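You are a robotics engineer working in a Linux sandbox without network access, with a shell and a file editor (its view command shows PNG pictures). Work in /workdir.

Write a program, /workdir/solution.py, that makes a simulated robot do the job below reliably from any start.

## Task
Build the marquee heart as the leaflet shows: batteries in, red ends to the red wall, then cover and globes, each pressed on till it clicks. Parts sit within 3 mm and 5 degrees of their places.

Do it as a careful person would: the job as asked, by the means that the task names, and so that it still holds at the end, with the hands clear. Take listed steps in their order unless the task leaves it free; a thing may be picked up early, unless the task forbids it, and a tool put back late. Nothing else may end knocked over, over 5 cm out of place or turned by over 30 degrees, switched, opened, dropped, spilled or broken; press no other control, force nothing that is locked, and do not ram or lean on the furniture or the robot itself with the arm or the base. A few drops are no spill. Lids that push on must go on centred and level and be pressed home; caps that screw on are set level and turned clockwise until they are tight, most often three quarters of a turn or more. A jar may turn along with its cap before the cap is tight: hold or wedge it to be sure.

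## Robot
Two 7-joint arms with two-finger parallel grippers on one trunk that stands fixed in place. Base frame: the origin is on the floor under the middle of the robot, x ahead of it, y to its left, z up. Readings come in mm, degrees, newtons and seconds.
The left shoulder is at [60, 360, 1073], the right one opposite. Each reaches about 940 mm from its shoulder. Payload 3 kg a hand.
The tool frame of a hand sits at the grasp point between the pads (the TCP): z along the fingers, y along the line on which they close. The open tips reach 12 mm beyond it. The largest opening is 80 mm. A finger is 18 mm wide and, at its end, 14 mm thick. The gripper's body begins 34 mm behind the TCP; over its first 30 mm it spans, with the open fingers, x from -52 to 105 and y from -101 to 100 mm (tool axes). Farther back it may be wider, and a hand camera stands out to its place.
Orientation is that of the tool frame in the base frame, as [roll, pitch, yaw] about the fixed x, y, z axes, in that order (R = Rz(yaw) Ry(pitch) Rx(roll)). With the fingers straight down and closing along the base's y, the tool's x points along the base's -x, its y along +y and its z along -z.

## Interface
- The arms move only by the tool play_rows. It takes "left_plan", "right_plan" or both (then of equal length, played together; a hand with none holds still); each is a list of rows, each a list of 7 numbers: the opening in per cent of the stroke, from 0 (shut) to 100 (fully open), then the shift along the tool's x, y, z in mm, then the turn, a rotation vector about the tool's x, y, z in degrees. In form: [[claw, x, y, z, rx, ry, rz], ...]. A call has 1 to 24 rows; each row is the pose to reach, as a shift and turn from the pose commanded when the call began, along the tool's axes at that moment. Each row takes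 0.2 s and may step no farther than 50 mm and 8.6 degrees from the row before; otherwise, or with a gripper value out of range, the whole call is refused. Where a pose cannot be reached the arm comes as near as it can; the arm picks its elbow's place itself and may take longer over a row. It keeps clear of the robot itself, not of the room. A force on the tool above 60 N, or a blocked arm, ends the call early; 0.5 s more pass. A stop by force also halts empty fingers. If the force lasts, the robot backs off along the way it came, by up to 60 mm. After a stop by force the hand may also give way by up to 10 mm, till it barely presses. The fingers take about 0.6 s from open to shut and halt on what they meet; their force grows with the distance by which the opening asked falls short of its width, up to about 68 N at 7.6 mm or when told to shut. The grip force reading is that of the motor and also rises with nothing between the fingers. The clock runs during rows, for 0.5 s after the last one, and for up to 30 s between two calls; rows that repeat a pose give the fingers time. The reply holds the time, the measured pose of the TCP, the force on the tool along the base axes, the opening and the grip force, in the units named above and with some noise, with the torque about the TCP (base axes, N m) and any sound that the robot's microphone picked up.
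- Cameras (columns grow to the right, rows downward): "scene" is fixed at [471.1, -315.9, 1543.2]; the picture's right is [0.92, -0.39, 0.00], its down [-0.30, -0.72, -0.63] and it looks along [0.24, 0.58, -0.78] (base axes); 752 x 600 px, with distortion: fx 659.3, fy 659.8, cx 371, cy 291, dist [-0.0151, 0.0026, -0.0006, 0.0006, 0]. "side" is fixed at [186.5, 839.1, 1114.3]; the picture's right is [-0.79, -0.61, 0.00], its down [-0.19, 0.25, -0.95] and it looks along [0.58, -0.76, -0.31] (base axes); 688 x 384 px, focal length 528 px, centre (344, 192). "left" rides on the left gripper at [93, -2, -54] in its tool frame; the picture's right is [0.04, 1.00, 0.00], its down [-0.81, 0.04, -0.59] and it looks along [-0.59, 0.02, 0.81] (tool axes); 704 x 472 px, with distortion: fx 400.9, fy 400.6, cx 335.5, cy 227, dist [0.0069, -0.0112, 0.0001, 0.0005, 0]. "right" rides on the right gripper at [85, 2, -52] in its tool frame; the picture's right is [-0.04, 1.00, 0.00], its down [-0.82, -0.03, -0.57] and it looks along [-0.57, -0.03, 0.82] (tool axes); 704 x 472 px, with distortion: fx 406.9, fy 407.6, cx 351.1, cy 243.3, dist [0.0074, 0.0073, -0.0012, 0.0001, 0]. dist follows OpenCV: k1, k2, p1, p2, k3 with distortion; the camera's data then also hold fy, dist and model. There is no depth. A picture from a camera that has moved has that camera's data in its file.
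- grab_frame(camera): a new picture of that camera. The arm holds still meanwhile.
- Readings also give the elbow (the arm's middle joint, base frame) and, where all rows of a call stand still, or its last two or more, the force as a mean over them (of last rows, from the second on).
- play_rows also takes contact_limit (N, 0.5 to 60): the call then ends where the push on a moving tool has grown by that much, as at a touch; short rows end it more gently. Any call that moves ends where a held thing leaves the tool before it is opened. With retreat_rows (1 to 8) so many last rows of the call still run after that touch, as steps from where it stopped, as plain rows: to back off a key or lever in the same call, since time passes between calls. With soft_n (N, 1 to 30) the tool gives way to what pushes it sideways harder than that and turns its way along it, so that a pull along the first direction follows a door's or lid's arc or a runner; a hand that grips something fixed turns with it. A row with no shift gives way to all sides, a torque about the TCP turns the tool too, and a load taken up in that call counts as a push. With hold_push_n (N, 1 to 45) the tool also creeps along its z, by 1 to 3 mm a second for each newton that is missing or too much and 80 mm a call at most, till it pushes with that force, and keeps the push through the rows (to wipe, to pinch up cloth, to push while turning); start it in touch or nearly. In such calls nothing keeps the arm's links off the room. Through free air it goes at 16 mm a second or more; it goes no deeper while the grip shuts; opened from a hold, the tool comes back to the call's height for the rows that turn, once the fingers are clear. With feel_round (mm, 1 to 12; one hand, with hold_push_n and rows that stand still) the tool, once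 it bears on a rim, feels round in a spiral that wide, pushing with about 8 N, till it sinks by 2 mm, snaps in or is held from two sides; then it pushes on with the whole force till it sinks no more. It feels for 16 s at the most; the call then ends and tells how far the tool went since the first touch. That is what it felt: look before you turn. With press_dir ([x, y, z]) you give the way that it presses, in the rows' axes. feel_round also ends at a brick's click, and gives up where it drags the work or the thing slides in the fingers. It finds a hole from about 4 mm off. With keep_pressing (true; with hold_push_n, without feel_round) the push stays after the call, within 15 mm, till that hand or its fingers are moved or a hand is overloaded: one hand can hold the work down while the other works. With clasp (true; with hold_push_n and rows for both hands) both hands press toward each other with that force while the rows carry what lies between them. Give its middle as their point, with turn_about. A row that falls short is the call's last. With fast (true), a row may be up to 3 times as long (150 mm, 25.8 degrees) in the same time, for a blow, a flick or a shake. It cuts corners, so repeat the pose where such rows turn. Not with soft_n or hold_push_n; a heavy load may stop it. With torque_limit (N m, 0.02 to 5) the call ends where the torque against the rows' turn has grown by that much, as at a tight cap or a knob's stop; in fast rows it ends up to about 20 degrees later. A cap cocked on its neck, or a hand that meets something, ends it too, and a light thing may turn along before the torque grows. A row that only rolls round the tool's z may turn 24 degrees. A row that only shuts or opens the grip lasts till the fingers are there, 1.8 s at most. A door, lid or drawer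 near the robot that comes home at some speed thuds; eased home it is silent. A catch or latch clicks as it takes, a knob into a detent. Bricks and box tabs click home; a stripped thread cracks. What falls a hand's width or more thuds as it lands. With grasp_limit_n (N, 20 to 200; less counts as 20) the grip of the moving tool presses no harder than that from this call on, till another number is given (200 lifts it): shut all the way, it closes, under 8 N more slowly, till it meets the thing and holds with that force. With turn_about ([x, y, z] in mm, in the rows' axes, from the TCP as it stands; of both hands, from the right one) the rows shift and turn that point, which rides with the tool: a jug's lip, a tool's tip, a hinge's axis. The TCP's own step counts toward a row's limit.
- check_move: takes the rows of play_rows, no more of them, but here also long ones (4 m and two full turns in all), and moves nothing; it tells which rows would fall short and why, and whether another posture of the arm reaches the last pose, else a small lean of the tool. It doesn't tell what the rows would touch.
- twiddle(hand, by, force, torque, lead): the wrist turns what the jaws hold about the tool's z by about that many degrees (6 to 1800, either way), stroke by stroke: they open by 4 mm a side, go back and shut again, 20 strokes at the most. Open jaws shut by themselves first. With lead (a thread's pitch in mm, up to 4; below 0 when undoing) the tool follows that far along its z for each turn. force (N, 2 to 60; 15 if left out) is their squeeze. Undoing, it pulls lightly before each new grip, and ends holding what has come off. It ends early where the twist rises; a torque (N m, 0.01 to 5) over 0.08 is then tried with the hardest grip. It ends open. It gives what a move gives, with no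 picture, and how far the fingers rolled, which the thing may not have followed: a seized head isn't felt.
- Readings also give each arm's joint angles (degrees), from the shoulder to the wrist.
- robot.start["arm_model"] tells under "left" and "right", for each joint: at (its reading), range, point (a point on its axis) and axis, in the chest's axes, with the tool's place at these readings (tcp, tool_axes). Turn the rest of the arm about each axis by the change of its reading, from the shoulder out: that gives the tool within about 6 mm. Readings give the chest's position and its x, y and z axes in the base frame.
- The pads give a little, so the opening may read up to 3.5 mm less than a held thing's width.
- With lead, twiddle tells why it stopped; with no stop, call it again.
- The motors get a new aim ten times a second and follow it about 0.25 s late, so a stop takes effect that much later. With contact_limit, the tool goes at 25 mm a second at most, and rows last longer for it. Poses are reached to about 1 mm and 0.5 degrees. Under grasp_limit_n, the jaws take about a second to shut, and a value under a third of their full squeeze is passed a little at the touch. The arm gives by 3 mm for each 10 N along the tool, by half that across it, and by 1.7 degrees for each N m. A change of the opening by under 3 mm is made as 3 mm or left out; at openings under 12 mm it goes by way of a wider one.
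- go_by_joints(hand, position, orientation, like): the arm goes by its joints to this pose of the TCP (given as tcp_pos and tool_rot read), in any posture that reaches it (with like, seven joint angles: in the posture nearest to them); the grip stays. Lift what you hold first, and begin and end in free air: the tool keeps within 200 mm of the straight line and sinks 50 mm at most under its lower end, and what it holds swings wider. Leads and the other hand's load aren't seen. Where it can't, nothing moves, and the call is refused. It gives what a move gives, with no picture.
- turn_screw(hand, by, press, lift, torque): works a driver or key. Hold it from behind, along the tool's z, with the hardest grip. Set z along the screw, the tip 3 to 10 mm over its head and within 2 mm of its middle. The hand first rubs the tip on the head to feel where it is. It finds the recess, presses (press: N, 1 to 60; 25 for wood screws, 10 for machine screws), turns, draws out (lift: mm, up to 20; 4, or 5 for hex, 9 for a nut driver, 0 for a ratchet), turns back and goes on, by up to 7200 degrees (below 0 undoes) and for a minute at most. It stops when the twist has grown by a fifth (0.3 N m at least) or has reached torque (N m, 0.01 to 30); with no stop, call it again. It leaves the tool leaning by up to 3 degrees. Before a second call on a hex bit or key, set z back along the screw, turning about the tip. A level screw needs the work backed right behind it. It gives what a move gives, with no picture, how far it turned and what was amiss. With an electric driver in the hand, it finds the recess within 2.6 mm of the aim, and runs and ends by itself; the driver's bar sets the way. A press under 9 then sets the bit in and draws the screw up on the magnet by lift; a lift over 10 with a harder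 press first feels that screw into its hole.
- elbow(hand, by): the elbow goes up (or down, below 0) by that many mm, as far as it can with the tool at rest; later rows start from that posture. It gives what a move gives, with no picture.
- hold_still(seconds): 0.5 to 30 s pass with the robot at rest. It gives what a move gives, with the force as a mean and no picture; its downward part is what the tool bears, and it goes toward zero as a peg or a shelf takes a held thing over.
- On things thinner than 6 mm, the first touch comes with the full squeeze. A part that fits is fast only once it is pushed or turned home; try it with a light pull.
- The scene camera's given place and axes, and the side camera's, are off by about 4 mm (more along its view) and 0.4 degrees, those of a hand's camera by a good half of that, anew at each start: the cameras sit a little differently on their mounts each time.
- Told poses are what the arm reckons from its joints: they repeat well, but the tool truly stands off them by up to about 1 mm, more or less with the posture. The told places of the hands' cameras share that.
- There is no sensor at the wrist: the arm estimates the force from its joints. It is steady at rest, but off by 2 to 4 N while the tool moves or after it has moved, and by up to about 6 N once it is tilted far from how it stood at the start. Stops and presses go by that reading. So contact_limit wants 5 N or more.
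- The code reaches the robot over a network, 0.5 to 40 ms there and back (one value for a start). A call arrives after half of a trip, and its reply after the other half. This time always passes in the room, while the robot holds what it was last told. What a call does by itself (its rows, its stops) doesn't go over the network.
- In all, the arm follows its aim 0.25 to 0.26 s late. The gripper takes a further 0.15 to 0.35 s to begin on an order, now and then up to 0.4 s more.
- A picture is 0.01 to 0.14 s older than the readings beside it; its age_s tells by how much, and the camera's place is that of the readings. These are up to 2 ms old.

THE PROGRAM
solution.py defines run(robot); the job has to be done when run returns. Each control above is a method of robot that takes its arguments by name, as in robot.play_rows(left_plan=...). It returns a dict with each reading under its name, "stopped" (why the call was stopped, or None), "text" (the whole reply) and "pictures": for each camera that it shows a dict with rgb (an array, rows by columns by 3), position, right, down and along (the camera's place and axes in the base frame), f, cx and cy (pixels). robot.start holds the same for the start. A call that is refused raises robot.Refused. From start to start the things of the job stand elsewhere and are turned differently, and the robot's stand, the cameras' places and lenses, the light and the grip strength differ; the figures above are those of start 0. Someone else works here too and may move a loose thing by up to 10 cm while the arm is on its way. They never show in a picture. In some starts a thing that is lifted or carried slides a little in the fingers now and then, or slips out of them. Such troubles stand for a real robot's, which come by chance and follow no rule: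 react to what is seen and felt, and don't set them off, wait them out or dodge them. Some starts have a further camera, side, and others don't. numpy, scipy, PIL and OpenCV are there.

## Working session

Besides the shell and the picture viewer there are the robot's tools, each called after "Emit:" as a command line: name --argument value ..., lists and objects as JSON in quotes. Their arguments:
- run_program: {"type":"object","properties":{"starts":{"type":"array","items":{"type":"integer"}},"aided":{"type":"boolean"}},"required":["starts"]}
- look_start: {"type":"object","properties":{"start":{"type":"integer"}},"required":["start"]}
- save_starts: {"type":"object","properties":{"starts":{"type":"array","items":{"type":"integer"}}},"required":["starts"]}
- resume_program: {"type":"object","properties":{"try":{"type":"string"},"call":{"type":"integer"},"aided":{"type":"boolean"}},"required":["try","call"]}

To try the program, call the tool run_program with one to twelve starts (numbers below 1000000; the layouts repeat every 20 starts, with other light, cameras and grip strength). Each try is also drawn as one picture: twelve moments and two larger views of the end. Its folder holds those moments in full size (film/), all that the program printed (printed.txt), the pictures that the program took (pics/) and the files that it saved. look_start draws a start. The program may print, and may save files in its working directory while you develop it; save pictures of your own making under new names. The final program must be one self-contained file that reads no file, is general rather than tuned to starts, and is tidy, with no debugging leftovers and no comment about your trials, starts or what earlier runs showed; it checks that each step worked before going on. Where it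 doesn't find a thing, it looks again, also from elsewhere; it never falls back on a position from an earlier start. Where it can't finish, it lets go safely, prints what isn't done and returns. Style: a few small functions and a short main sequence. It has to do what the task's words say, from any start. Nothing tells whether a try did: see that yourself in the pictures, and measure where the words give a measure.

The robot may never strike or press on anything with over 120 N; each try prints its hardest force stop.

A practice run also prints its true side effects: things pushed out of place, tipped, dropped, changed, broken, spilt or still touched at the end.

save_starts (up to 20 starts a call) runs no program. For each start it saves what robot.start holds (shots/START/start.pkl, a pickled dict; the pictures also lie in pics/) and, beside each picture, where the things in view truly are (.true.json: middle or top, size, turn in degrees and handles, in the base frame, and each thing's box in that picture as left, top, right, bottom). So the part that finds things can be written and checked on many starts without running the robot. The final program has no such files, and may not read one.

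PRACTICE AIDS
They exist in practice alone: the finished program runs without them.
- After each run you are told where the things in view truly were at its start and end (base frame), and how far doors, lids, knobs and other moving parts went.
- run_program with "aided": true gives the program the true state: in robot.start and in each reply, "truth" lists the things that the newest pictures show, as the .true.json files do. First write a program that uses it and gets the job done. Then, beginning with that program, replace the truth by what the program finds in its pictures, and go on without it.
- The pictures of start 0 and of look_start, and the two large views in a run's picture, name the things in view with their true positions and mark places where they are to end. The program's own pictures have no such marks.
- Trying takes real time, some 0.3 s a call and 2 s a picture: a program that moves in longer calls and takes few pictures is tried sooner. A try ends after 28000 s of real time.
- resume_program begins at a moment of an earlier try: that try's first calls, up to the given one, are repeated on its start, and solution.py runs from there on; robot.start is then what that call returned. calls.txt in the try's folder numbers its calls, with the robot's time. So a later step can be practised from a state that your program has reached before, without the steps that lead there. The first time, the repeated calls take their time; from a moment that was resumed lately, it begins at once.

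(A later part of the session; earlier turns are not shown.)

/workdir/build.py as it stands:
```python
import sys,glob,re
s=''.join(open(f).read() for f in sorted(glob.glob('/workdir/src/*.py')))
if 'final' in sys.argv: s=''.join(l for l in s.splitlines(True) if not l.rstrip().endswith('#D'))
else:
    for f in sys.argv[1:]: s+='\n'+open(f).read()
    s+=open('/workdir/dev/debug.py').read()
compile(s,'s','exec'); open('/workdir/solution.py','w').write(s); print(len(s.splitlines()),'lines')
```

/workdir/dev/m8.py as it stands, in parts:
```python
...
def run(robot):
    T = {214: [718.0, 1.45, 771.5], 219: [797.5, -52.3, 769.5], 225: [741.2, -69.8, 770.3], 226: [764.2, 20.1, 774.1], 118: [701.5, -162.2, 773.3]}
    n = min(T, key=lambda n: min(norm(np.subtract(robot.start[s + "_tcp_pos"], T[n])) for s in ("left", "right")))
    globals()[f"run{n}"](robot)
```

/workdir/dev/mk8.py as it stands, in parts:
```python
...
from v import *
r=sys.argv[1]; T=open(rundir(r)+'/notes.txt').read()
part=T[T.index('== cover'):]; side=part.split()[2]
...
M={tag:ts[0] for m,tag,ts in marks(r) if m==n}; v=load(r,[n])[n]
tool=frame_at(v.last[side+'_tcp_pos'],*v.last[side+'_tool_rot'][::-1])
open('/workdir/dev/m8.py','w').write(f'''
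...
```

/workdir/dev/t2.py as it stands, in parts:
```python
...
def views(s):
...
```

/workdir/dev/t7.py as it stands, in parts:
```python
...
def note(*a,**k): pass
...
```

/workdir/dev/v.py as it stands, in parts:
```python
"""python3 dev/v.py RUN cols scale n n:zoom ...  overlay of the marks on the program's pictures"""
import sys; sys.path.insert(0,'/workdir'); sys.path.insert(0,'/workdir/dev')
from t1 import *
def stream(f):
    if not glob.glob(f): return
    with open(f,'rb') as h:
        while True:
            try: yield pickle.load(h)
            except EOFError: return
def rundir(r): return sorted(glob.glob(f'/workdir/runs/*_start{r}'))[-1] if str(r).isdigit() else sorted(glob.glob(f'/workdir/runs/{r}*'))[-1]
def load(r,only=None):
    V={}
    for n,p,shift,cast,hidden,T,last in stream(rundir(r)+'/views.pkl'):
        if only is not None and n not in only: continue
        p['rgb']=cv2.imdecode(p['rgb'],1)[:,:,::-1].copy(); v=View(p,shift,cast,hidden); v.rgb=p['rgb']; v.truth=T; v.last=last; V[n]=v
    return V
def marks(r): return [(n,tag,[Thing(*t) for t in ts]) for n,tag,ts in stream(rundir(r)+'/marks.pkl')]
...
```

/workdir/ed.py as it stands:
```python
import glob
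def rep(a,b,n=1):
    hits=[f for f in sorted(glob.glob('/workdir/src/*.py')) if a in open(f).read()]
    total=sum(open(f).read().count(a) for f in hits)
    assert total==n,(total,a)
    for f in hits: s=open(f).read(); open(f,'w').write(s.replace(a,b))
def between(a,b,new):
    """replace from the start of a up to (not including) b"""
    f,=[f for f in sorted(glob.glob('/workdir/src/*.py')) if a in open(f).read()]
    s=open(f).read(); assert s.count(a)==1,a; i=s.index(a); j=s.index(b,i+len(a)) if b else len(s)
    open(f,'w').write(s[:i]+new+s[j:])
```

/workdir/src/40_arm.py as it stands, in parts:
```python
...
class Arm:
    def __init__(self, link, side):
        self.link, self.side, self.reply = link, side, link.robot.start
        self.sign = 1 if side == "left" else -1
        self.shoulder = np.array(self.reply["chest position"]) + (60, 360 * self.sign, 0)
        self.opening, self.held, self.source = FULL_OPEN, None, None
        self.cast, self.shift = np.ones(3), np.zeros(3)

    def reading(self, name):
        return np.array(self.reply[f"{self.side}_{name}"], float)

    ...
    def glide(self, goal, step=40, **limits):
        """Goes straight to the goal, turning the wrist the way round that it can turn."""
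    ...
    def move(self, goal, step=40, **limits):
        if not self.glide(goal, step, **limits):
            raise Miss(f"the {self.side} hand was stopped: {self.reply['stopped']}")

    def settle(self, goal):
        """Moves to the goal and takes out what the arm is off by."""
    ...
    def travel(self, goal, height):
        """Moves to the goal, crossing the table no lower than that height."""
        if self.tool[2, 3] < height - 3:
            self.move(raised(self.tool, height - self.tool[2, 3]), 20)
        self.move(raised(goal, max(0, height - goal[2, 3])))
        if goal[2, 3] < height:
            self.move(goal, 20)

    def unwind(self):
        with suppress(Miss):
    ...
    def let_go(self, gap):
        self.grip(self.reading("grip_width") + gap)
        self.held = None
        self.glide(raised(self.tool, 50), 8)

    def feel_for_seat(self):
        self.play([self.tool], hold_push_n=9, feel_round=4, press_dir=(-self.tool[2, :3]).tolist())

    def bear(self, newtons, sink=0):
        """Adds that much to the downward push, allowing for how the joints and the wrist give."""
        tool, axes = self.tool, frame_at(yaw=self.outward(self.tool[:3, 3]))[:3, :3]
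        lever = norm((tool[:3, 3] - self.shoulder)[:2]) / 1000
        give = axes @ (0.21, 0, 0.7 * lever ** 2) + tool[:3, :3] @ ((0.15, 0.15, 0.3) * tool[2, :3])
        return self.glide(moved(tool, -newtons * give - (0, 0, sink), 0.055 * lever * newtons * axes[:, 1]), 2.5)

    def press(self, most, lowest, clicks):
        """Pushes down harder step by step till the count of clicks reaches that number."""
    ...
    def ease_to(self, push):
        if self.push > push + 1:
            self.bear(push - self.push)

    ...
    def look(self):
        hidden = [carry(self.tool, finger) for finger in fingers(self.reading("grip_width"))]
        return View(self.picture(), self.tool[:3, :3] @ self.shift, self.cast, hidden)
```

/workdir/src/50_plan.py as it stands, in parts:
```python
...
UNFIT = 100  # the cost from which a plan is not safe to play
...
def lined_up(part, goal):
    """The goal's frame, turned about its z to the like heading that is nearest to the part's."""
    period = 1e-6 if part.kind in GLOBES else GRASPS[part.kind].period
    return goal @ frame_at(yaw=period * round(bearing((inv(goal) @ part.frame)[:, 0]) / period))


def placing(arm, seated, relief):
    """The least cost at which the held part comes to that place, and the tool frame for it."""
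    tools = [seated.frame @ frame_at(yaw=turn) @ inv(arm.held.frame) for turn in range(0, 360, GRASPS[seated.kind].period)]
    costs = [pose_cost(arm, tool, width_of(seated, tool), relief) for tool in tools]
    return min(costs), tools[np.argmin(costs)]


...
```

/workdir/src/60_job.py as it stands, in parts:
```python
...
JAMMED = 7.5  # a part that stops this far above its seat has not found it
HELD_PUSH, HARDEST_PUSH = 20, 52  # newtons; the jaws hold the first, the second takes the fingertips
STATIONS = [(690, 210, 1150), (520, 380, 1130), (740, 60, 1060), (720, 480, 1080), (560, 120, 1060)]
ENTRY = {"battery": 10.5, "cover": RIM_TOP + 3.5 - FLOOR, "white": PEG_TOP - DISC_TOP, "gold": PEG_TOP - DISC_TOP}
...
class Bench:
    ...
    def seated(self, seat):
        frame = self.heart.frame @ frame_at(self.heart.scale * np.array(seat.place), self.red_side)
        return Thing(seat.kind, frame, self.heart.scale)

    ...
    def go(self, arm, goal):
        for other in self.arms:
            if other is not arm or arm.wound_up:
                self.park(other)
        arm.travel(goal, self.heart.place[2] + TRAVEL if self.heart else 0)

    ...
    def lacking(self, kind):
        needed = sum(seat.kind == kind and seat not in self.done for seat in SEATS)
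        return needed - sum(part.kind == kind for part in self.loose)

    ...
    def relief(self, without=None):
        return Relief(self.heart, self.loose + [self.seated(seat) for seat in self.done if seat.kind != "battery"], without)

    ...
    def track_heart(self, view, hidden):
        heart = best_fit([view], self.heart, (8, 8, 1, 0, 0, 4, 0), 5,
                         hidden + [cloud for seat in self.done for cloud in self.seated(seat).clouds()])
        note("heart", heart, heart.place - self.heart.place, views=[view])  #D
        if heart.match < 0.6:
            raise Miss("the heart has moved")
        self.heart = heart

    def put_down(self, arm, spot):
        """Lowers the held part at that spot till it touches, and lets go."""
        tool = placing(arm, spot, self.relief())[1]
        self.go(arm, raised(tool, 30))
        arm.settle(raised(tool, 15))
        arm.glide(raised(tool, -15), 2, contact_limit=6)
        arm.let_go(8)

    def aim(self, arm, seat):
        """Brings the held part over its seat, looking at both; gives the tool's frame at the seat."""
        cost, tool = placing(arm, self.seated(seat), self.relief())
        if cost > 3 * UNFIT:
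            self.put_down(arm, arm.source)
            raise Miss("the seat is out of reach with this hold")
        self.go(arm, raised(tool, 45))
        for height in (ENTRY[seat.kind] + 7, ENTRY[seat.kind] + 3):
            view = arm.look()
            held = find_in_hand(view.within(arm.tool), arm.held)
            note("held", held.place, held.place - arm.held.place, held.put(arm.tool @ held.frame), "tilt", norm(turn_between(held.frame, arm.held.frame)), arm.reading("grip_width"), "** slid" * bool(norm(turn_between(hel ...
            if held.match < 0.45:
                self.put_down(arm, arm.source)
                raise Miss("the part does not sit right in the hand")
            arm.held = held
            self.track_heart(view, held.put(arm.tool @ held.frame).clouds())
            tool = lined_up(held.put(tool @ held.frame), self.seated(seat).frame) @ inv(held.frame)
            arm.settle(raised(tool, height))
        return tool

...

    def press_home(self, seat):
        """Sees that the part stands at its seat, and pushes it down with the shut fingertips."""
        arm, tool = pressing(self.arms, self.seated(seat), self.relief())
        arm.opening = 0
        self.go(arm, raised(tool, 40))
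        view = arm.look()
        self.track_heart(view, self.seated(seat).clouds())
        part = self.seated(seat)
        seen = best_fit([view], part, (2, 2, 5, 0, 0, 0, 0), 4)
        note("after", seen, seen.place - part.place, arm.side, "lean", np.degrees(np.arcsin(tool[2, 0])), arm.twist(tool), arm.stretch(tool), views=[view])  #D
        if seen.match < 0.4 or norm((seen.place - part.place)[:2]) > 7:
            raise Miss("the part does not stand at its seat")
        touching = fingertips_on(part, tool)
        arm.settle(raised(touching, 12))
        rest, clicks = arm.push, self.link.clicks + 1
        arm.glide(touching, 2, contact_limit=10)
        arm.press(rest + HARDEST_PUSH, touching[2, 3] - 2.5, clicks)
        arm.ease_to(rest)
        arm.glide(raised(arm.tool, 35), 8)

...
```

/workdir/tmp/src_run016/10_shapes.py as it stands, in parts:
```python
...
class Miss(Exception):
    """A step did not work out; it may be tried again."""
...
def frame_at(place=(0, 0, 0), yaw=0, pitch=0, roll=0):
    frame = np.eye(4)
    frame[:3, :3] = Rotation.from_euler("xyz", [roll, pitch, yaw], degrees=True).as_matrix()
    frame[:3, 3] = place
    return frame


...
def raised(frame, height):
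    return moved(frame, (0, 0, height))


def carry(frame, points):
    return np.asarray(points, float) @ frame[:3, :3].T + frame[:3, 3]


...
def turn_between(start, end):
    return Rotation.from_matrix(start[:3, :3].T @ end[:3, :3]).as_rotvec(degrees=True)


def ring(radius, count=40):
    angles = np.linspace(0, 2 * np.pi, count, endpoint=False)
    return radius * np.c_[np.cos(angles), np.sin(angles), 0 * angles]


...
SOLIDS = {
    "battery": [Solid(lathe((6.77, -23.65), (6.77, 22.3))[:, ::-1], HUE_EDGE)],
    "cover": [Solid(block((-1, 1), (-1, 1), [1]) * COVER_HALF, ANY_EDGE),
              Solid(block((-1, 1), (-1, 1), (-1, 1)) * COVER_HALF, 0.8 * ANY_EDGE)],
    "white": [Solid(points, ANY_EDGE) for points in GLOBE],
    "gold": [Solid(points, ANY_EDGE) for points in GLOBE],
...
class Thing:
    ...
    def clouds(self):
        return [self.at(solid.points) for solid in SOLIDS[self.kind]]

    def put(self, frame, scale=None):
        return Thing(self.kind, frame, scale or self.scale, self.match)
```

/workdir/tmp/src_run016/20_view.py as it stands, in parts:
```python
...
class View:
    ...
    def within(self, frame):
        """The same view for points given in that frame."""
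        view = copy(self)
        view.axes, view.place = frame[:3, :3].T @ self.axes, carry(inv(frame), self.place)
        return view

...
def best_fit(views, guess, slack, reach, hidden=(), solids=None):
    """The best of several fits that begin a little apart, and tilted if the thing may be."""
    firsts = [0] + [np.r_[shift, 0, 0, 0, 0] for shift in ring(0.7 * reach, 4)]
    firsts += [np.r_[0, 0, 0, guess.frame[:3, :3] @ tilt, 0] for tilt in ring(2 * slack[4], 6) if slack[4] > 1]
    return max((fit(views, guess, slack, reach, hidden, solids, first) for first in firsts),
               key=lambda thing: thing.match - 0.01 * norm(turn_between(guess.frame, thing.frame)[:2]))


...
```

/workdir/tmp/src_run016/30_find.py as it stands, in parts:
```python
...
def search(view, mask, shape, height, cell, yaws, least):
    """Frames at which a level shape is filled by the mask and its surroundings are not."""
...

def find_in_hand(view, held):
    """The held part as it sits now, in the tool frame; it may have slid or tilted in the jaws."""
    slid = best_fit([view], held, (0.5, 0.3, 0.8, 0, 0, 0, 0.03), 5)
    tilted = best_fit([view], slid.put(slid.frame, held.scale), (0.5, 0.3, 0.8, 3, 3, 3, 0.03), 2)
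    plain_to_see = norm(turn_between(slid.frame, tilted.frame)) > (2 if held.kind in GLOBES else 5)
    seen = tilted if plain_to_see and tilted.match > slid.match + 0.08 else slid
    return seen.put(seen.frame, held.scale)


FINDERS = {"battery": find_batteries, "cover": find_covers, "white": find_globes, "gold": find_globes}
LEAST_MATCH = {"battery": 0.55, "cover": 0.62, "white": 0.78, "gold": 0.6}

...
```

```bash
cd /workdir && cat > dev/t17.py <<'EOF'
import sys,re; sys.path.insert(0,'/workdir/dev')
from v import *
from multiprocessing import Pool
def job(d):
    r=d.split('/')[-1]; T=open(d+'/notes.txt').read(); side=re.findall(r'== cover (\w+)',T)[-1]
    M=[(n,ts[0]) for n,tag,ts in marks(r) if tag=='held' and ts[0].kind=='cover']; V=load(r,[n for n,_ in M]); out=[]; first=None
    for n,t in M:
        v=V[n]; tool=frame_at(v.last[side+'_tcp_pos'],*v.last[side+'_tool_rot'][::-1]); w=v.within(tool)
        first=first or t.put(inv(tool)@t.frame); s=''
        for solids in (SOLIDS['cover'],SOLIDS['cover'][1:]):
            a=best_fit([w],first,(.5,.3,.8,0,0,0,.03),5,solids=solids)
            b=best_fit([w],a.put(a.frame,first.scale),(.5,.3,.8,3,3,3,.03),2,solids=solids)
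            rv=first.frame[:3,:3]@turn_between(first.frame,b.frame)
            rim=lambda t:carry(t.frame,(0,0,-11*first.scale))
            s+=f' | {a.match:.2f} {b.match:.2f} s{b.scale/first.scale:.3f} rot{rv} rim{rim(b)-rim(first)}'
        out.append(f'{r} #{n}'+s)
    return out
with Pool(8) as p:
    for o in p.map(job,sorted(glob.glob('/workdir/runs/013_start118')+glob.glob('/workdir/runs/014_start20[0-7]')+glob.glob('/workdir/runs/022_*'))): print(*o,sep='\n')
EOF
python3 dev/t17.py
```

```text
013_start118 #22 | 0.90 0.89 s1.008 rot[ 0.2 -0.   0.2] rim[ 0.  -0.1 -0. ] | 0.97 0.97 s1.008 rot[0.2 0.  0.2] rim[ 0.  -0.1 -0. ]
013_start118 #23 | 0.83 0.85 s1.010 rot[0.3 0.2 0.3] rim[0.2 0.  0.2] | 0.90 0.81 s1.017 rot[ 0.4 -0.6  0.6] rim[0.1 0.  0.6]
014_start200 #21 | 0.76 0.88 s1.014 rot[ 0.  -3.9 -0.4] rim[-0.9  0.1 -0.9] | 0.99 1.00 s1.004 rot[-0.4 -0.4 -0.6] rim[-0.1  0.3 -0.1]
014_start200 #22 | 0.80 0.89 s1.001 rot[-0.2 -1.1 -0.5] rim[-0.4 -0.1 -0.8] | 0.97 0.99 s1.000 rot[-0.2 -0.6 -0.5] rim[-0.3 -0.1 -0.7]
014_start201 #22 | 0.72 0.87 s1.003 rot[0.3 1.6 0. ] rim[ 0.4 -0.   0.3] | 0.99 0.99 s1.007 rot[ 0.2  0.3 -0. ] rim[ 0.1 -0.   0. ]
014_start201 #23 | 0.80 0.80 s1.006 rot[ 0.2 -0.1  0. ] rim[-0.  -0.1 -0.2] | 0.99 1.00 s1.005 rot[0.1 0.3 0. ] rim[ 0.1 -0.  -0.1]
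014_start202 #22 | 0.90 0.96 s1.006 rot[ 0.  -0.4 -0.2] rim[-0.1  0.  -0.2] | 0.99 0.98 s1.005 rot[ 0.   0.3 -0.2] rim[ 0.1  0.  -0. ]
014_start202 #23 | 0.92 0.96 s1.007 rot[-0.2 -0.3 -0.3] rim[-0.  -0.1  0.1] | 0.99 0.99 s1.007 rot[-0.   0.2 -0.2] rim[ 0.1 -0.1  0.1]
014_start203 #21 | 0.65 0.80 s0.994 rot[-2.  -3.5 -1.8] rim[-0.8  0.5 -0.4] | 0.99 0.99 s0.990 rot[ 0.5 -0.2  0.3] rim[-0.1 -0.1  0. ]
014_start203 #22 | 0.66 0.83 s0.987 rot[ 0.1 -0.9 -0. ] rim[-0.3  0.2 -0.2] | 0.91 0.91 s0.986 rot[ 0.4 -0.2  0.3] rim[-0.2  0.1 -0.1]
014_start204 #24 | 0.63 0.90 s1.009 rot[-0.2 -1.2 -0.1] rim[-0.2  0.  -0.3] | 0.98 0.98 s1.006 rot[0.  0.1 0. ] rim[ 0.1 -0.   0. ]
014_start204 #25 | 0.69 0.88 s1.014 rot[-0.2 -3.8 -0.1] rim[-0.8  0.4 -0.9] | 1.00 1.00 s1.005 rot[-0.1  0.  -0. ] rim[ 0.   0.4 -0.1]
014_start205 #22 | 0.78 0.82 s0.989 rot[-0.7 -0.8  0. ] rim[-0.2  0.2  0.2] | 0.85 1.00 s0.989 rot[-0.7 -0.7  0. ] rim[-0.1  0.2  0.2]
014_start205 #23 | 0.69 0.94 s0.986 rot[-0.5 -1.2 -0.1] rim[-0.2  0.1  0.1] | 0.91 0.97 s0.988 rot[-0.4 -0.7 -0.1] rim[-0.2  0.1 -0. ]
014_start206 #22 | 0.76 0.78 s0.995 rot[ 0.2 -0.2  0. ] rim[-0.1 -0.  -0. ] | 1.00 1.00 s0.995 rot[ 0.2 -0.   0. ] rim[-0. -0.  0.]
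014_start206 #23 | 0.84 0.88 s0.994 rot[ 0.6 -0.3  0.4] rim[-0.1 -0.  -0.1] | 0.98 0.98 s0.993 rot[ 0.3 -0.1  0.3] rim[-0.1  0.  -0.1]
014_start207 #22 | 0.75 0.79 s1.003 rot[ 0.2 -0.5  0.1] rim[-0.1 -0.  -0.1] | 0.95 0.96 s1.001 rot[0.1 0.  0.1] rim[ 0. -0. -0.]
014_start207 #23 | 0.75 0.85 s1.002 rot[ 0.3 -0.8  0.2] rim[-0.2 -0.1 -0.2] | 0.99 0.99 s1.001 rot[ 0.1 -0.   0.2] rim[-0.  -0.1  0. ]
022_start204 #24 | 0.70 0.86 s1.005 rot[-0.1 -1.2 -0.4] rim[-0.3  0.2 -0.4] | 0.98 0.97 s1.003 rot[ 0.1 -0.3 -0.3] rim[-0.1  0.1 -0.2]
022_start204 #25 | 0.71 0.94 s1.009 rot[ 0.1 -1.2 -0.3] rim[-0.2  0.5 -0.4] | 0.99 0.99 s1.007 rot[-0.  -0.4 -0.4] rim[-0.   0.5 -0.2]
022_start204 #36 | 0.53 0.87 s1.011 rot[ 0.6 -7.6 -0.1] rim[-1.7 -0.  -1.5] | 0.86 0.99 s1.001 rot[ 0.4 -3.8 -0.3] rim[-0.9  0.  -0.7]
022_start204 #37 | 0.56 0.95 s1.002 rot[ 0.2 -4.3 -0.3] rim[-1.   0.1 -0.9] | 0.90 1.00 s1.000 rot[ 0.3 -3.4 -0.3] rim[-0.8  0.1 -0.7]
022_start204 #48 | 0.58 0.98 s0.996 rot[ 0.1 -4.1 -0.2] rim[-0.9  0.  -0.7] | 0.87 1.00 s0.996 rot[ 0.1 -4.  -0.2] rim[-0.9  0.1 -0.6]
022_start204 #49 | 0.57 0.99 s1.002 rot[ 0.2 -4.1 -0.3] rim[-0.9 -0.  -0.7] | 0.86 1.00 s1.002 rot[ 0.2 -3.6 -0.4] rim[-0.8  0.  -0.6]
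022_start204 #60 | 0.61 1.00 s1.001 rot[ 0.2 -3.8 -0.1] rim[-0.8  0.2 -0.5] | 0.86 1.00 s1.000 rot[ 0.2 -3.6 -0.1] rim[-0.7  0.2 -0.5]
022_start204 #61 | 0.57 1.00 s0.999 rot[ 0.1 -3.8 -0.3] rim[-0.9  0.1 -0.8] | 0.90 1.00 s0.998 rot[ 0.2 -3.4 -0.3] rim[-0.8  0.1 -0.7]
022_start204 #72 | 0.69 0.98 s1.001 rot[ 0.2 -1.9 -0.1] rim[-0.4  0.1 -0.4] | 0.94 1.00 s1.001 rot[ 0.4 -1.8 -0.1] rim[-0.4  0.1 -0.4]
022_start204 #73 | 0.61 0.95 s1.004 rot[ 0.2 -2.5 -0.3] rim[-0.6  0.1 -0.5] | 0.98 1.00 s1.002 rot[ 0.2 -1.7 -0.4] rim[-0.4  0.1 -0.4]
022_start214 #22 | 0.98 0.99 s1.002 rot[-0.4  0.4 -0.1] rim[0.1 0.1 0.1] | 0.99 0.99 s1.002 rot[-0.3  0.4 -0.1] rim[0.1 0.1 0.1]
022_start214 #23 | 0.98 0.99 s1.004 rot[-0.4  0.3 -0.1] rim[ 0.2 -0.2  0.3] | 0.99 0.98 s1.004 rot[-0.4  0.2 -0.1] rim[ 0.1 -0.2  0.3]
022_start216 #22 | 0.98 0.99 s0.992 rot[0.2 0.2 0. ] rim[ 0.  -0.   0.1] | 0.99 0.98 s0.992 rot[ 0.3  0.1 -0. ] rim[-0.  -0.   0.1]
022_start216 #23 | 0.99 0.99 s0.995 rot[-0.   0.2 -0.2] rim[ 0.1 -0.   0.3] | 0.99 0.98 s0.995 rot[ 0.1  0.1 -0.2] rim[ 0.1 -0.1  0.4]
022_start219 #22 | 0.82 0.86 s1.003 rot[ 0.8 -3.3  0.1] rim[-0.7 -0.1 -0.5] | 0.96 0.99 s0.993 rot[ 0.9 -0.2  0.2] rim[-0.1 -0.1 -0. ]
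022_start219 #23 | 0.84 0.84 s0.993 rot[ 0.6 -0.3  0. ] rim[-0.2  0.  -0.4] | 0.95 0.99 s0.992 rot[ 0.8 -0.1  0.1] rim[-0.2 -0.  -0.4]
022_start224 #24 | 0.90 0.91 s0.998 rot[-0.4  0.1 -0.2] rim[-0.   0.1  0. ] | 0.99 1.00 s0.998 rot[-0.3  0.2 -0.2] rim[ 0.   0.1 -0. ]
022_start224 #25 | 0.92 0.97 s0.997 rot[-0.6 -0.2 -0.4] rim[-0.1  0.4  0.1] | 0.99 1.00 s0.997 rot[-0.6  0.1 -0.4] rim[-0.   0.4  0. ]
022_start225 #22 | 0.68 0.88 s1.009 rot[ 0.2 -1.5  0. ] rim[-0.3  0.  -0.4] | 0.99 1.00 s1.005 rot[ 0.2 -0.  -0. ] rim[ 0. -0. -0.]
022_start225 #23 | 0.52 0.71 s1.010 rot[ 0.1  1.3 -0. ] rim[0.6 0.3 1. ] | 0.61 0.72 s1.000 rot[-1.3  3.4 -1.2] rim[1.2 1.  1.7]
022_start226 #22 | 0.66 0.76 s0.975 rot[-0.7  3.  -0.1] rim[0.7 0.1 1.2] | 0.81 0.88 s0.980 rot[ 0.3 -0.3 -0.1] rim[-0.2 -0.   0. ]
022_start226 #23 | 0.81 0.88 s0.991 rot[-0.1 -3.4 -0.2] rim[-0.9 -0.1 -0.7] | 1.00 1.00 s0.981 rot[ 0.1  0.4 -0. ] rim[ 0.  -0.2  0.1]
022_start227 #22 | 0.80 0.76 s1.002 rot[-0.2  0.1  0.4] rim[ 0. -0. -0.] | 0.96 0.97 s1.002 rot[-0.2  0.3  0.3] rim[ 0.1 -0.  -0. ]
022_start227 #23 | 0.82 0.85 s1.003 rot[-0.3  0.2  0.2] rim[-0.1 -0.2 -0.4] | 0.94 0.99 s1.003 rot[-0.3  0.2  0.2] rim[-0.1 -0.2 -0.4]
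```

```bash
cd /workdir && cat > dev/t18.py <<'EOF'
import sys,re; sys.path.insert(0,'/workdir/dev')
from v import *
np.set_printoptions(precision=2)
for n,p,shift,cast,hidden,T,last in stream(rundir(sys.argv[1])+'/views.pkl'):
    if 12<n<40:
        side=min(('left','right'),key=lambda s:norm(np.subtract(last[s+'_tcp_pos'],p['position'])))
        tool=frame_at(last[side+'_tcp_pos'],*last[side+'_tool_rot'][::-1])
        R=tool[:3,:3].T@np.array([p['right'],p['down'],p['along']]).T
        c=carry(inv(tool),p['position'])
        print(n,side,c,Rotation.from_matrix(R).as_euler('xyz',degrees=True),'tcp in cam',-c@R,p.get('age_s'))
print({k:v for k,v in p.items() if k!='rgb'})
EOF
python3 dev/t18.py 022_start224; python3 dev/v.py 022_start225 2 1.2 22:2:330:360 23:2:330:360; grep -rn "grab_frame" dev/m[1-3].py | head -5
```

```text
13 right [ 84.67   3.7  -52.31] [-37.53   2.58  88.94] tcp in cam [-7.62 35.39 92.78] 0.037
14 right [ 84.79   3.83 -52.61] [-37.54   2.57  88.93] tcp in cam [-7.76 35.29 93.09] 0.027
15 right [ 84.57   3.92 -52.63] [-37.45   2.65  89.01] tcp in cam [-7.8  35.26 92.91] 0.017
16 right [ 84.82   3.75 -52.65] [-37.48   2.6   88.92] tcp in cam [-7.73 35.39 93.1 ] 0.031
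17 right [ 84.62   3.98 -52.59] [-37.55   2.54  88.99] tcp in cam [-7.8  35.16 92.98] 0.036
18 right [ 84.92   3.92 -52.21] [-37.55   2.52  88.98] tcp in cam [-7.72 35.61 92.87] 0.029
19 right [ 84.89   3.71 -52.47] [-37.46   2.61  88.96] tcp in cam [-7.65 35.58 93.  ] 0.043
20 right [ 84.69   3.82 -52.47] [-37.5    2.64  88.96] tcp in cam [-7.77 35.37 92.89] 0.024
21 right [ 85.02   3.67 -52.12] [-37.5    2.62  88.93] tcp in cam [-7.62 35.83 92.81] 0.04
22 right [ 84.73   3.78 -52.43] [-37.53   2.52  88.94] tcp in cam [-7.65 35.36 92.91] 0.016
23 right [ 85.18   3.79 -52.53] [-37.47   2.62  88.95] tcp in cam [-7.75 35.76 93.23] 0.04
24 right [ 84.71   3.7  -52.68] [-37.41   2.66  88.99] tcp in cam [-7.62 35.4  93.02] 0.031
25 right [ 84.62   3.94 -52.47] [-37.47   2.55  88.96] tcp in cam [-7.79 35.35 92.84] 0.031
26 left [ 91.62  -4.29 -51.89] [-39.11   2.7   90.91] tcp in cam [ 3.3  38.17 98.17] 0.036
27 left [ 91.38  -3.58 -52.34] [-39.12   2.68  90.94] tcp in cam [ 2.63 37.7  98.36] 0.046
28 left [ 91.24  -3.7  -52.08] [-39.14   2.68  90.94] tcp in cam [ 2.77 37.72 98.08] 0.052
29 left [ 91.31  -3.83 -52.16] [-39.11   2.71  90.93] tcp in cam [ 2.85 37.76 98.18] 0.032
30 right [ 84.67   4.   -52.49] [-37.46   2.62  88.99] tcp in cam [-7.89 35.41 92.87] 0.044
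31 right [ 84.76   3.87 -52.79] [-37.4    2.66  89.  ] tcp in cam [-7.79 35.38 93.13] 0.019
32 right [ 84.81   3.87 -52.35] [-37.5    2.73  88.97] tcp in cam [-7.88 35.54 92.86] 0.046
33 right [ 84.36   3.7  -52.4 ] [-37.42   2.68  88.97] tcp in cam [-7.67 35.28 92.59] 0.029
34 right [ 84.8    3.88 -52.41] [-37.43   2.63  89.  ] tcp in cam [-7.77 35.61 92.87] 0.043
35 right [ 84.93   3.69 -52.2 ] [-37.49   2.73  88.99] tcp in cam [-7.67 35.73 92.83] 0.017
36 right [ 84.66   4.04 -52.49] [-37.47   2.69  88.97] tcp in cam [-8.02 35.38 92.85] 0.038
37 right [ 84.56   3.77 -52.87] [-37.44   2.71  88.93] tcp in cam [-7.85 35.12 93.08] 0.042
38 right [ 84.71   3.85 -52.68] [-37.46   2.67  89.  ] tcp in cam [-7.78 35.33 93.05] 0.035
39 right [ 84.74   4.11 -52.48] [-37.52   2.68  89.  ] tcp in cam [-8.03 35.37 92.93] 0.018
{'position': array([ 702.1, -178.5,  886.9]), 'right': array([ 0.02, -1.  ,  0.05]), 'down': array([-0.79,  0.01,  0.61]), 'along': array([-0.61, -0.05, -0.79]), 'f': 367.2, 'cx': 351.6, 'cy': 230.6, 'fy': 367.0, 'dist': array([ 0.03, -0.  ,  0.  , -0.  ,  0.  ]), 'model': 'radial', 'age_s': 0.025}
```

View /workdir/tmp/a.png

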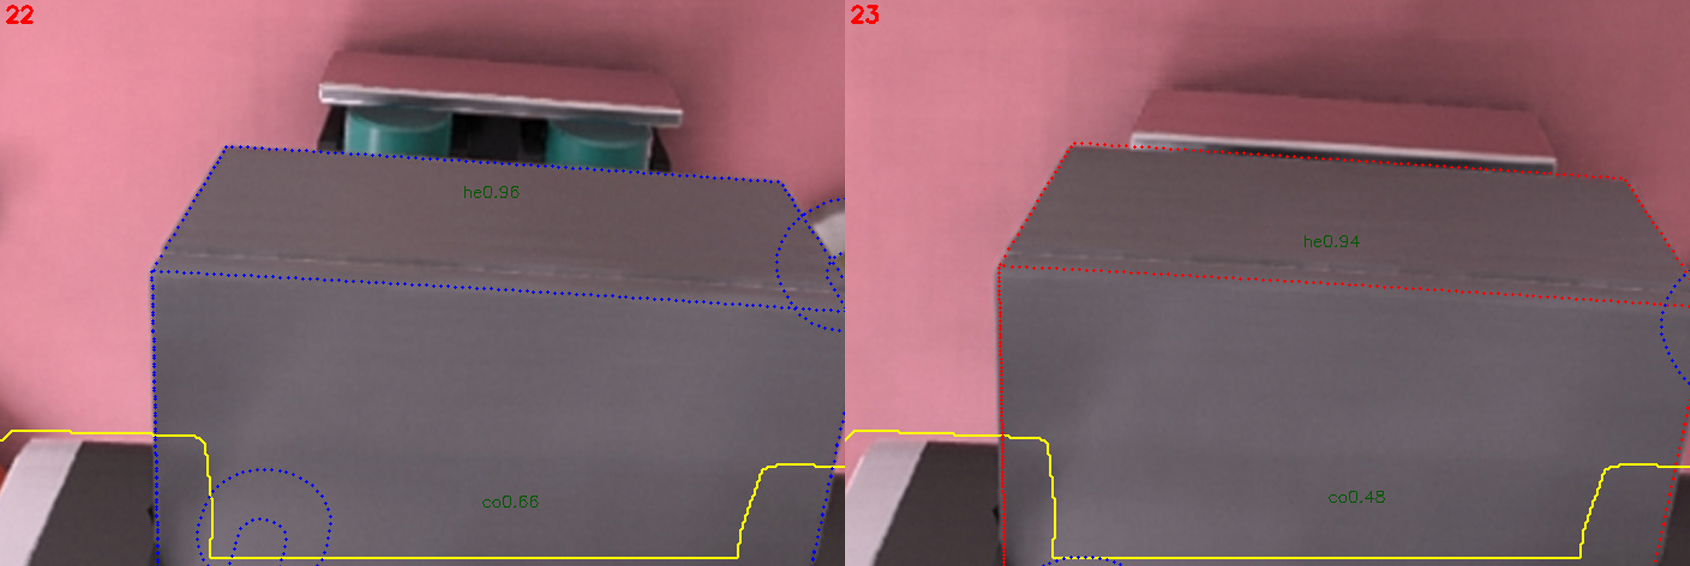

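```bash
cd /workdir && cp -r src tmp/src_run022 && ls runs/016_start219 && for d in runs/016_* runs/022_*; do python3 - $d <<'EOF'
import sys,re
d=sys.argv[1]; T=open(d+'/notes.txt').read(); T=T[T.rindex('== battery 2'):]
m=re.search(r'c(\d+) t\d+ goal \[([^]]*)\]',T); c=int(m[1]); z=float(m[2].split()[2])
L=[l for l in open(d+'/moves.txt') if l.startswith(f'c{c+1} ')][0]
p=re.findall(r'\[([^]]*)\]',L.split('->')[1]); print(d[-12:],round(float(p[0].split()[2])-z,1),p[2].split()[2],'stop' if 'stopped' in L else '',re.search(r'after battery.*?m(\S+) (\[[^]]*\])',T).groups() if 'after battery' in T else '')
EOF
done
```

```text
calls.txt
film
film.png
marks.pkl
moves.txt
notes.txt
pics
printed.txt
solution.py
views.pkl
016_start212 6.5 3.3  ('0.87', '[-1.31 -2.5 9.2]')
016_start213 7.3 0.80  ('0.70', '[-0.96 -2.3 8.6]')
016_start214 6.4 0.50  ('0.80', '[-2.3 1.9 8.3]')
016_start215 6.2 1.20  ('0.73', '[2.5 2.6 9.0]')
016_start216 6.3 0.90  ('0.86', '[1.07 -2.3 8.4]')
016_start217 6.5 1.7  ('0.86', '[-0.83 -2.2 8.7]')
016_start218 6.4 0.70  ('0.72', '[1.37 1.8 5.7]')
016_start219 7.1 -0.20  ('0.92', '[-1.29 -0.64 7.7]')
016_start220 6.3 -0.60  ('0.77', '[-1.9 0.13 7.6]')
016_start221 7.3 3.4  ('0.87', '[1.8 -1.6 8.7]')
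016_start222 7.1 -0.60  ('0.87', '[0.08 -2.4 8.3]')
016_start223 6.5 1.40  ('0.83', '[-2.7 2.1 9.0]')
022_start204 6.8 -0.20  ('0.83', '[0.76 -1.6 7.6]')
022_start214 6.5 0.50  ('0.83', '[-2.8 2.8 9.4]')
022_start216 6.8 -0.80  ('0.89', '[1.7 -1.6 8.1]')
022_start219 6.4 -0.60  ('0.51', '[0.58 0.43 6.3]')
022_start224 6.5 -0.80  ('0.87', '[0.96 -2.0 8.4]')
022_start225 6.0 -2.7  ('0.69', '[3.3 2.1 9.1]')
022_start226 6.5 -2.8  ('0.84', '[0.60 4.5 9.8]')
022_start227 6.3 -0.10  ('0.78', '[1.05 3.7 9.6]')
```

```bash
cd /workdir && python3 - <<'EOF'
from ed import *
between('def find_in_hand','FINDERS =','''def find_in_hand(view, held):
    """The held part as it sits now, in the tool frame; it may have slid or tilted in the jaws."""
    solids = SOLIDS[held.kind][-1:] if held.kind == "cover" else None
    slid = best_fit([view], held, (0.5, 0.3, 0.8, 0, 0, 0, 0.03), 5, solids=solids)
    tilted = best_fit([view], slid.put(slid.frame, held.scale), (0.5, 0.3, 0.8, 3, 3, 3, 0.03), 2, solids=solids)
    plain_to_see = norm(turn_between(slid.frame, tilted.frame)) > (5 if held.kind == "battery" else 2)
    seen = tilted if plain_to_see and tilted.match > slid.match + 0.08 else slid
    return seen.put(seen.frame, held.scale)


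''')
between('    def feel_for_seat','    def bear','')
rep('''        self.move(raised(goal, max(0, height - goal[2, 3])))
        if goal[2, 3] < height:
''','''        self.move(raised(goal, max(0, height - goal[2, 3])))
        if norm((goal - self.tool)[:2, 3]) > 20:
            raise Miss(f"the {self.side} hand falls short")
        if goal[2, 3] < height:
''')
rep('''        return needed - sum(part.kind == kind for part in self.loose)''',
'''        parts = self.loose + [arm.held for arm in self.arms if arm.held]
        return needed - sum(part.kind == kind for part in parts)''')
between('    def aim(self','    def press_home','''    def aim(self, arm, seat, nudge):
        """Brings the held part over its seat, looking at both; gives the tool's frame at the seat."""
        cost, tool = placing(arm, self.seated(seat), self.relief())
        if cost > 3 * UNFIT:
            self.put_down(arm, arm.source)
            raise Miss("the seat is out of reach with this hold")
        self.go(arm, raised(tool, 45))
        arm.held.match = 0
        for height in (ENTRY[seat.kind] + 7, ENTRY[seat.kind] + 3):
            view = arm.look()
            held = find_in_hand(view.within(arm.tool), arm.held)
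            note("held", held.place, held.place - arm.held.place, held.put(arm.tool @ held.frame), "tilt", norm(turn_between(held.frame, arm.held.frame)), arm.reading("grip_width"), "** slid" * bool(norm(turn_between(held.frame, arm.held.frame)) > 1 or norm(held.place - arm.held.place) > 2.5), views=[view])  #D
            if held.match > max(arm.held.match - 0.1, 0.45):
                arm.held = held
            if not arm.held.match:
                self.put_down(arm, arm.source)
                raise Miss("the part does not sit right in the hand")
            held = arm.held
            self.track_heart(view, held.put(arm.tool @ held.frame).clouds())
            tool = lined_up(held.put(tool @ held.frame), self.seated(seat).frame) @ inv(held.frame) @ frame_at(nudge)
            arm.settle(raised(tool, height))
        return tool

    def enter(self, arm, seat, clicks):
        """Lowers the held part into its seat, each time a little aside if it lands on an edge."""
        for nudge in NUDGES:
            tool = self.aim(arm, seat, nudge)
            rest, height = arm.push, tool[2, 3]
            note("goal", tool[:3, 3], "rest", rest, "** nudge" * bool(nudge.any()), nudge)  #D
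            arm.glide(raised(tool, seat.drop), 2, contact_limit=10)
            if not seat.drop:
                arm.press(rest + 8, height - 2.5, clicks)
            if arm.tool[2, 3] < height + max(JAMMED, seat.drop + 2) or self.link.clicks >= clicks:
                return rest, height
        raise Miss("the part does not find its seat")

    def set_on(self, arm, seat):
        """Sets the held part in its seat, pushes as hard as the jaws allow and lets go."""
        clicks = self.link.clicks + 1
        rest, height = self.enter(arm, seat, clicks)
        if not seat.drop:
            arm.press(rest + HELD_PUSH, height - 2.5, clicks)
            arm.ease_to(rest + 5)
        arm.let_go(3.6 if seat.drop else 7)

''')
rep('''HELD_PUSH, HARDEST_PUSH =''','''NUDGES = np.vstack([(0, 0, 0), -ring(1.2, 6), -ring(2.4, 8)])
HELD_PUSH, HARDEST_PUSH =''')
EOF
python3 build.py; grep -h " press " runs/01[346]_*/notes.txt runs/022_*/notes.txt | grep NOCLICK | awk '{print $(NF-4), $(NF-5)}' | grep -oE "[0-9.]+/[0-9]+" | awk -F/ '$1>5' | sort -n | tr '\n' ' '
```

```text
1100 lines
5.1/0 5.1/8 5.3/7 5.3/8 5.3/9 5.6/8 5.7/8 5.8/7 5.9/9 6.0/8 6.3/8 6.7/9 7.3/1 7.3/9 10.6/9 13.5/13 13.6/12 13.6/5 13.9/2 14.1/8 15.5/8 15.7/7 16.0/12 16.2/4 26.4/2 
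```

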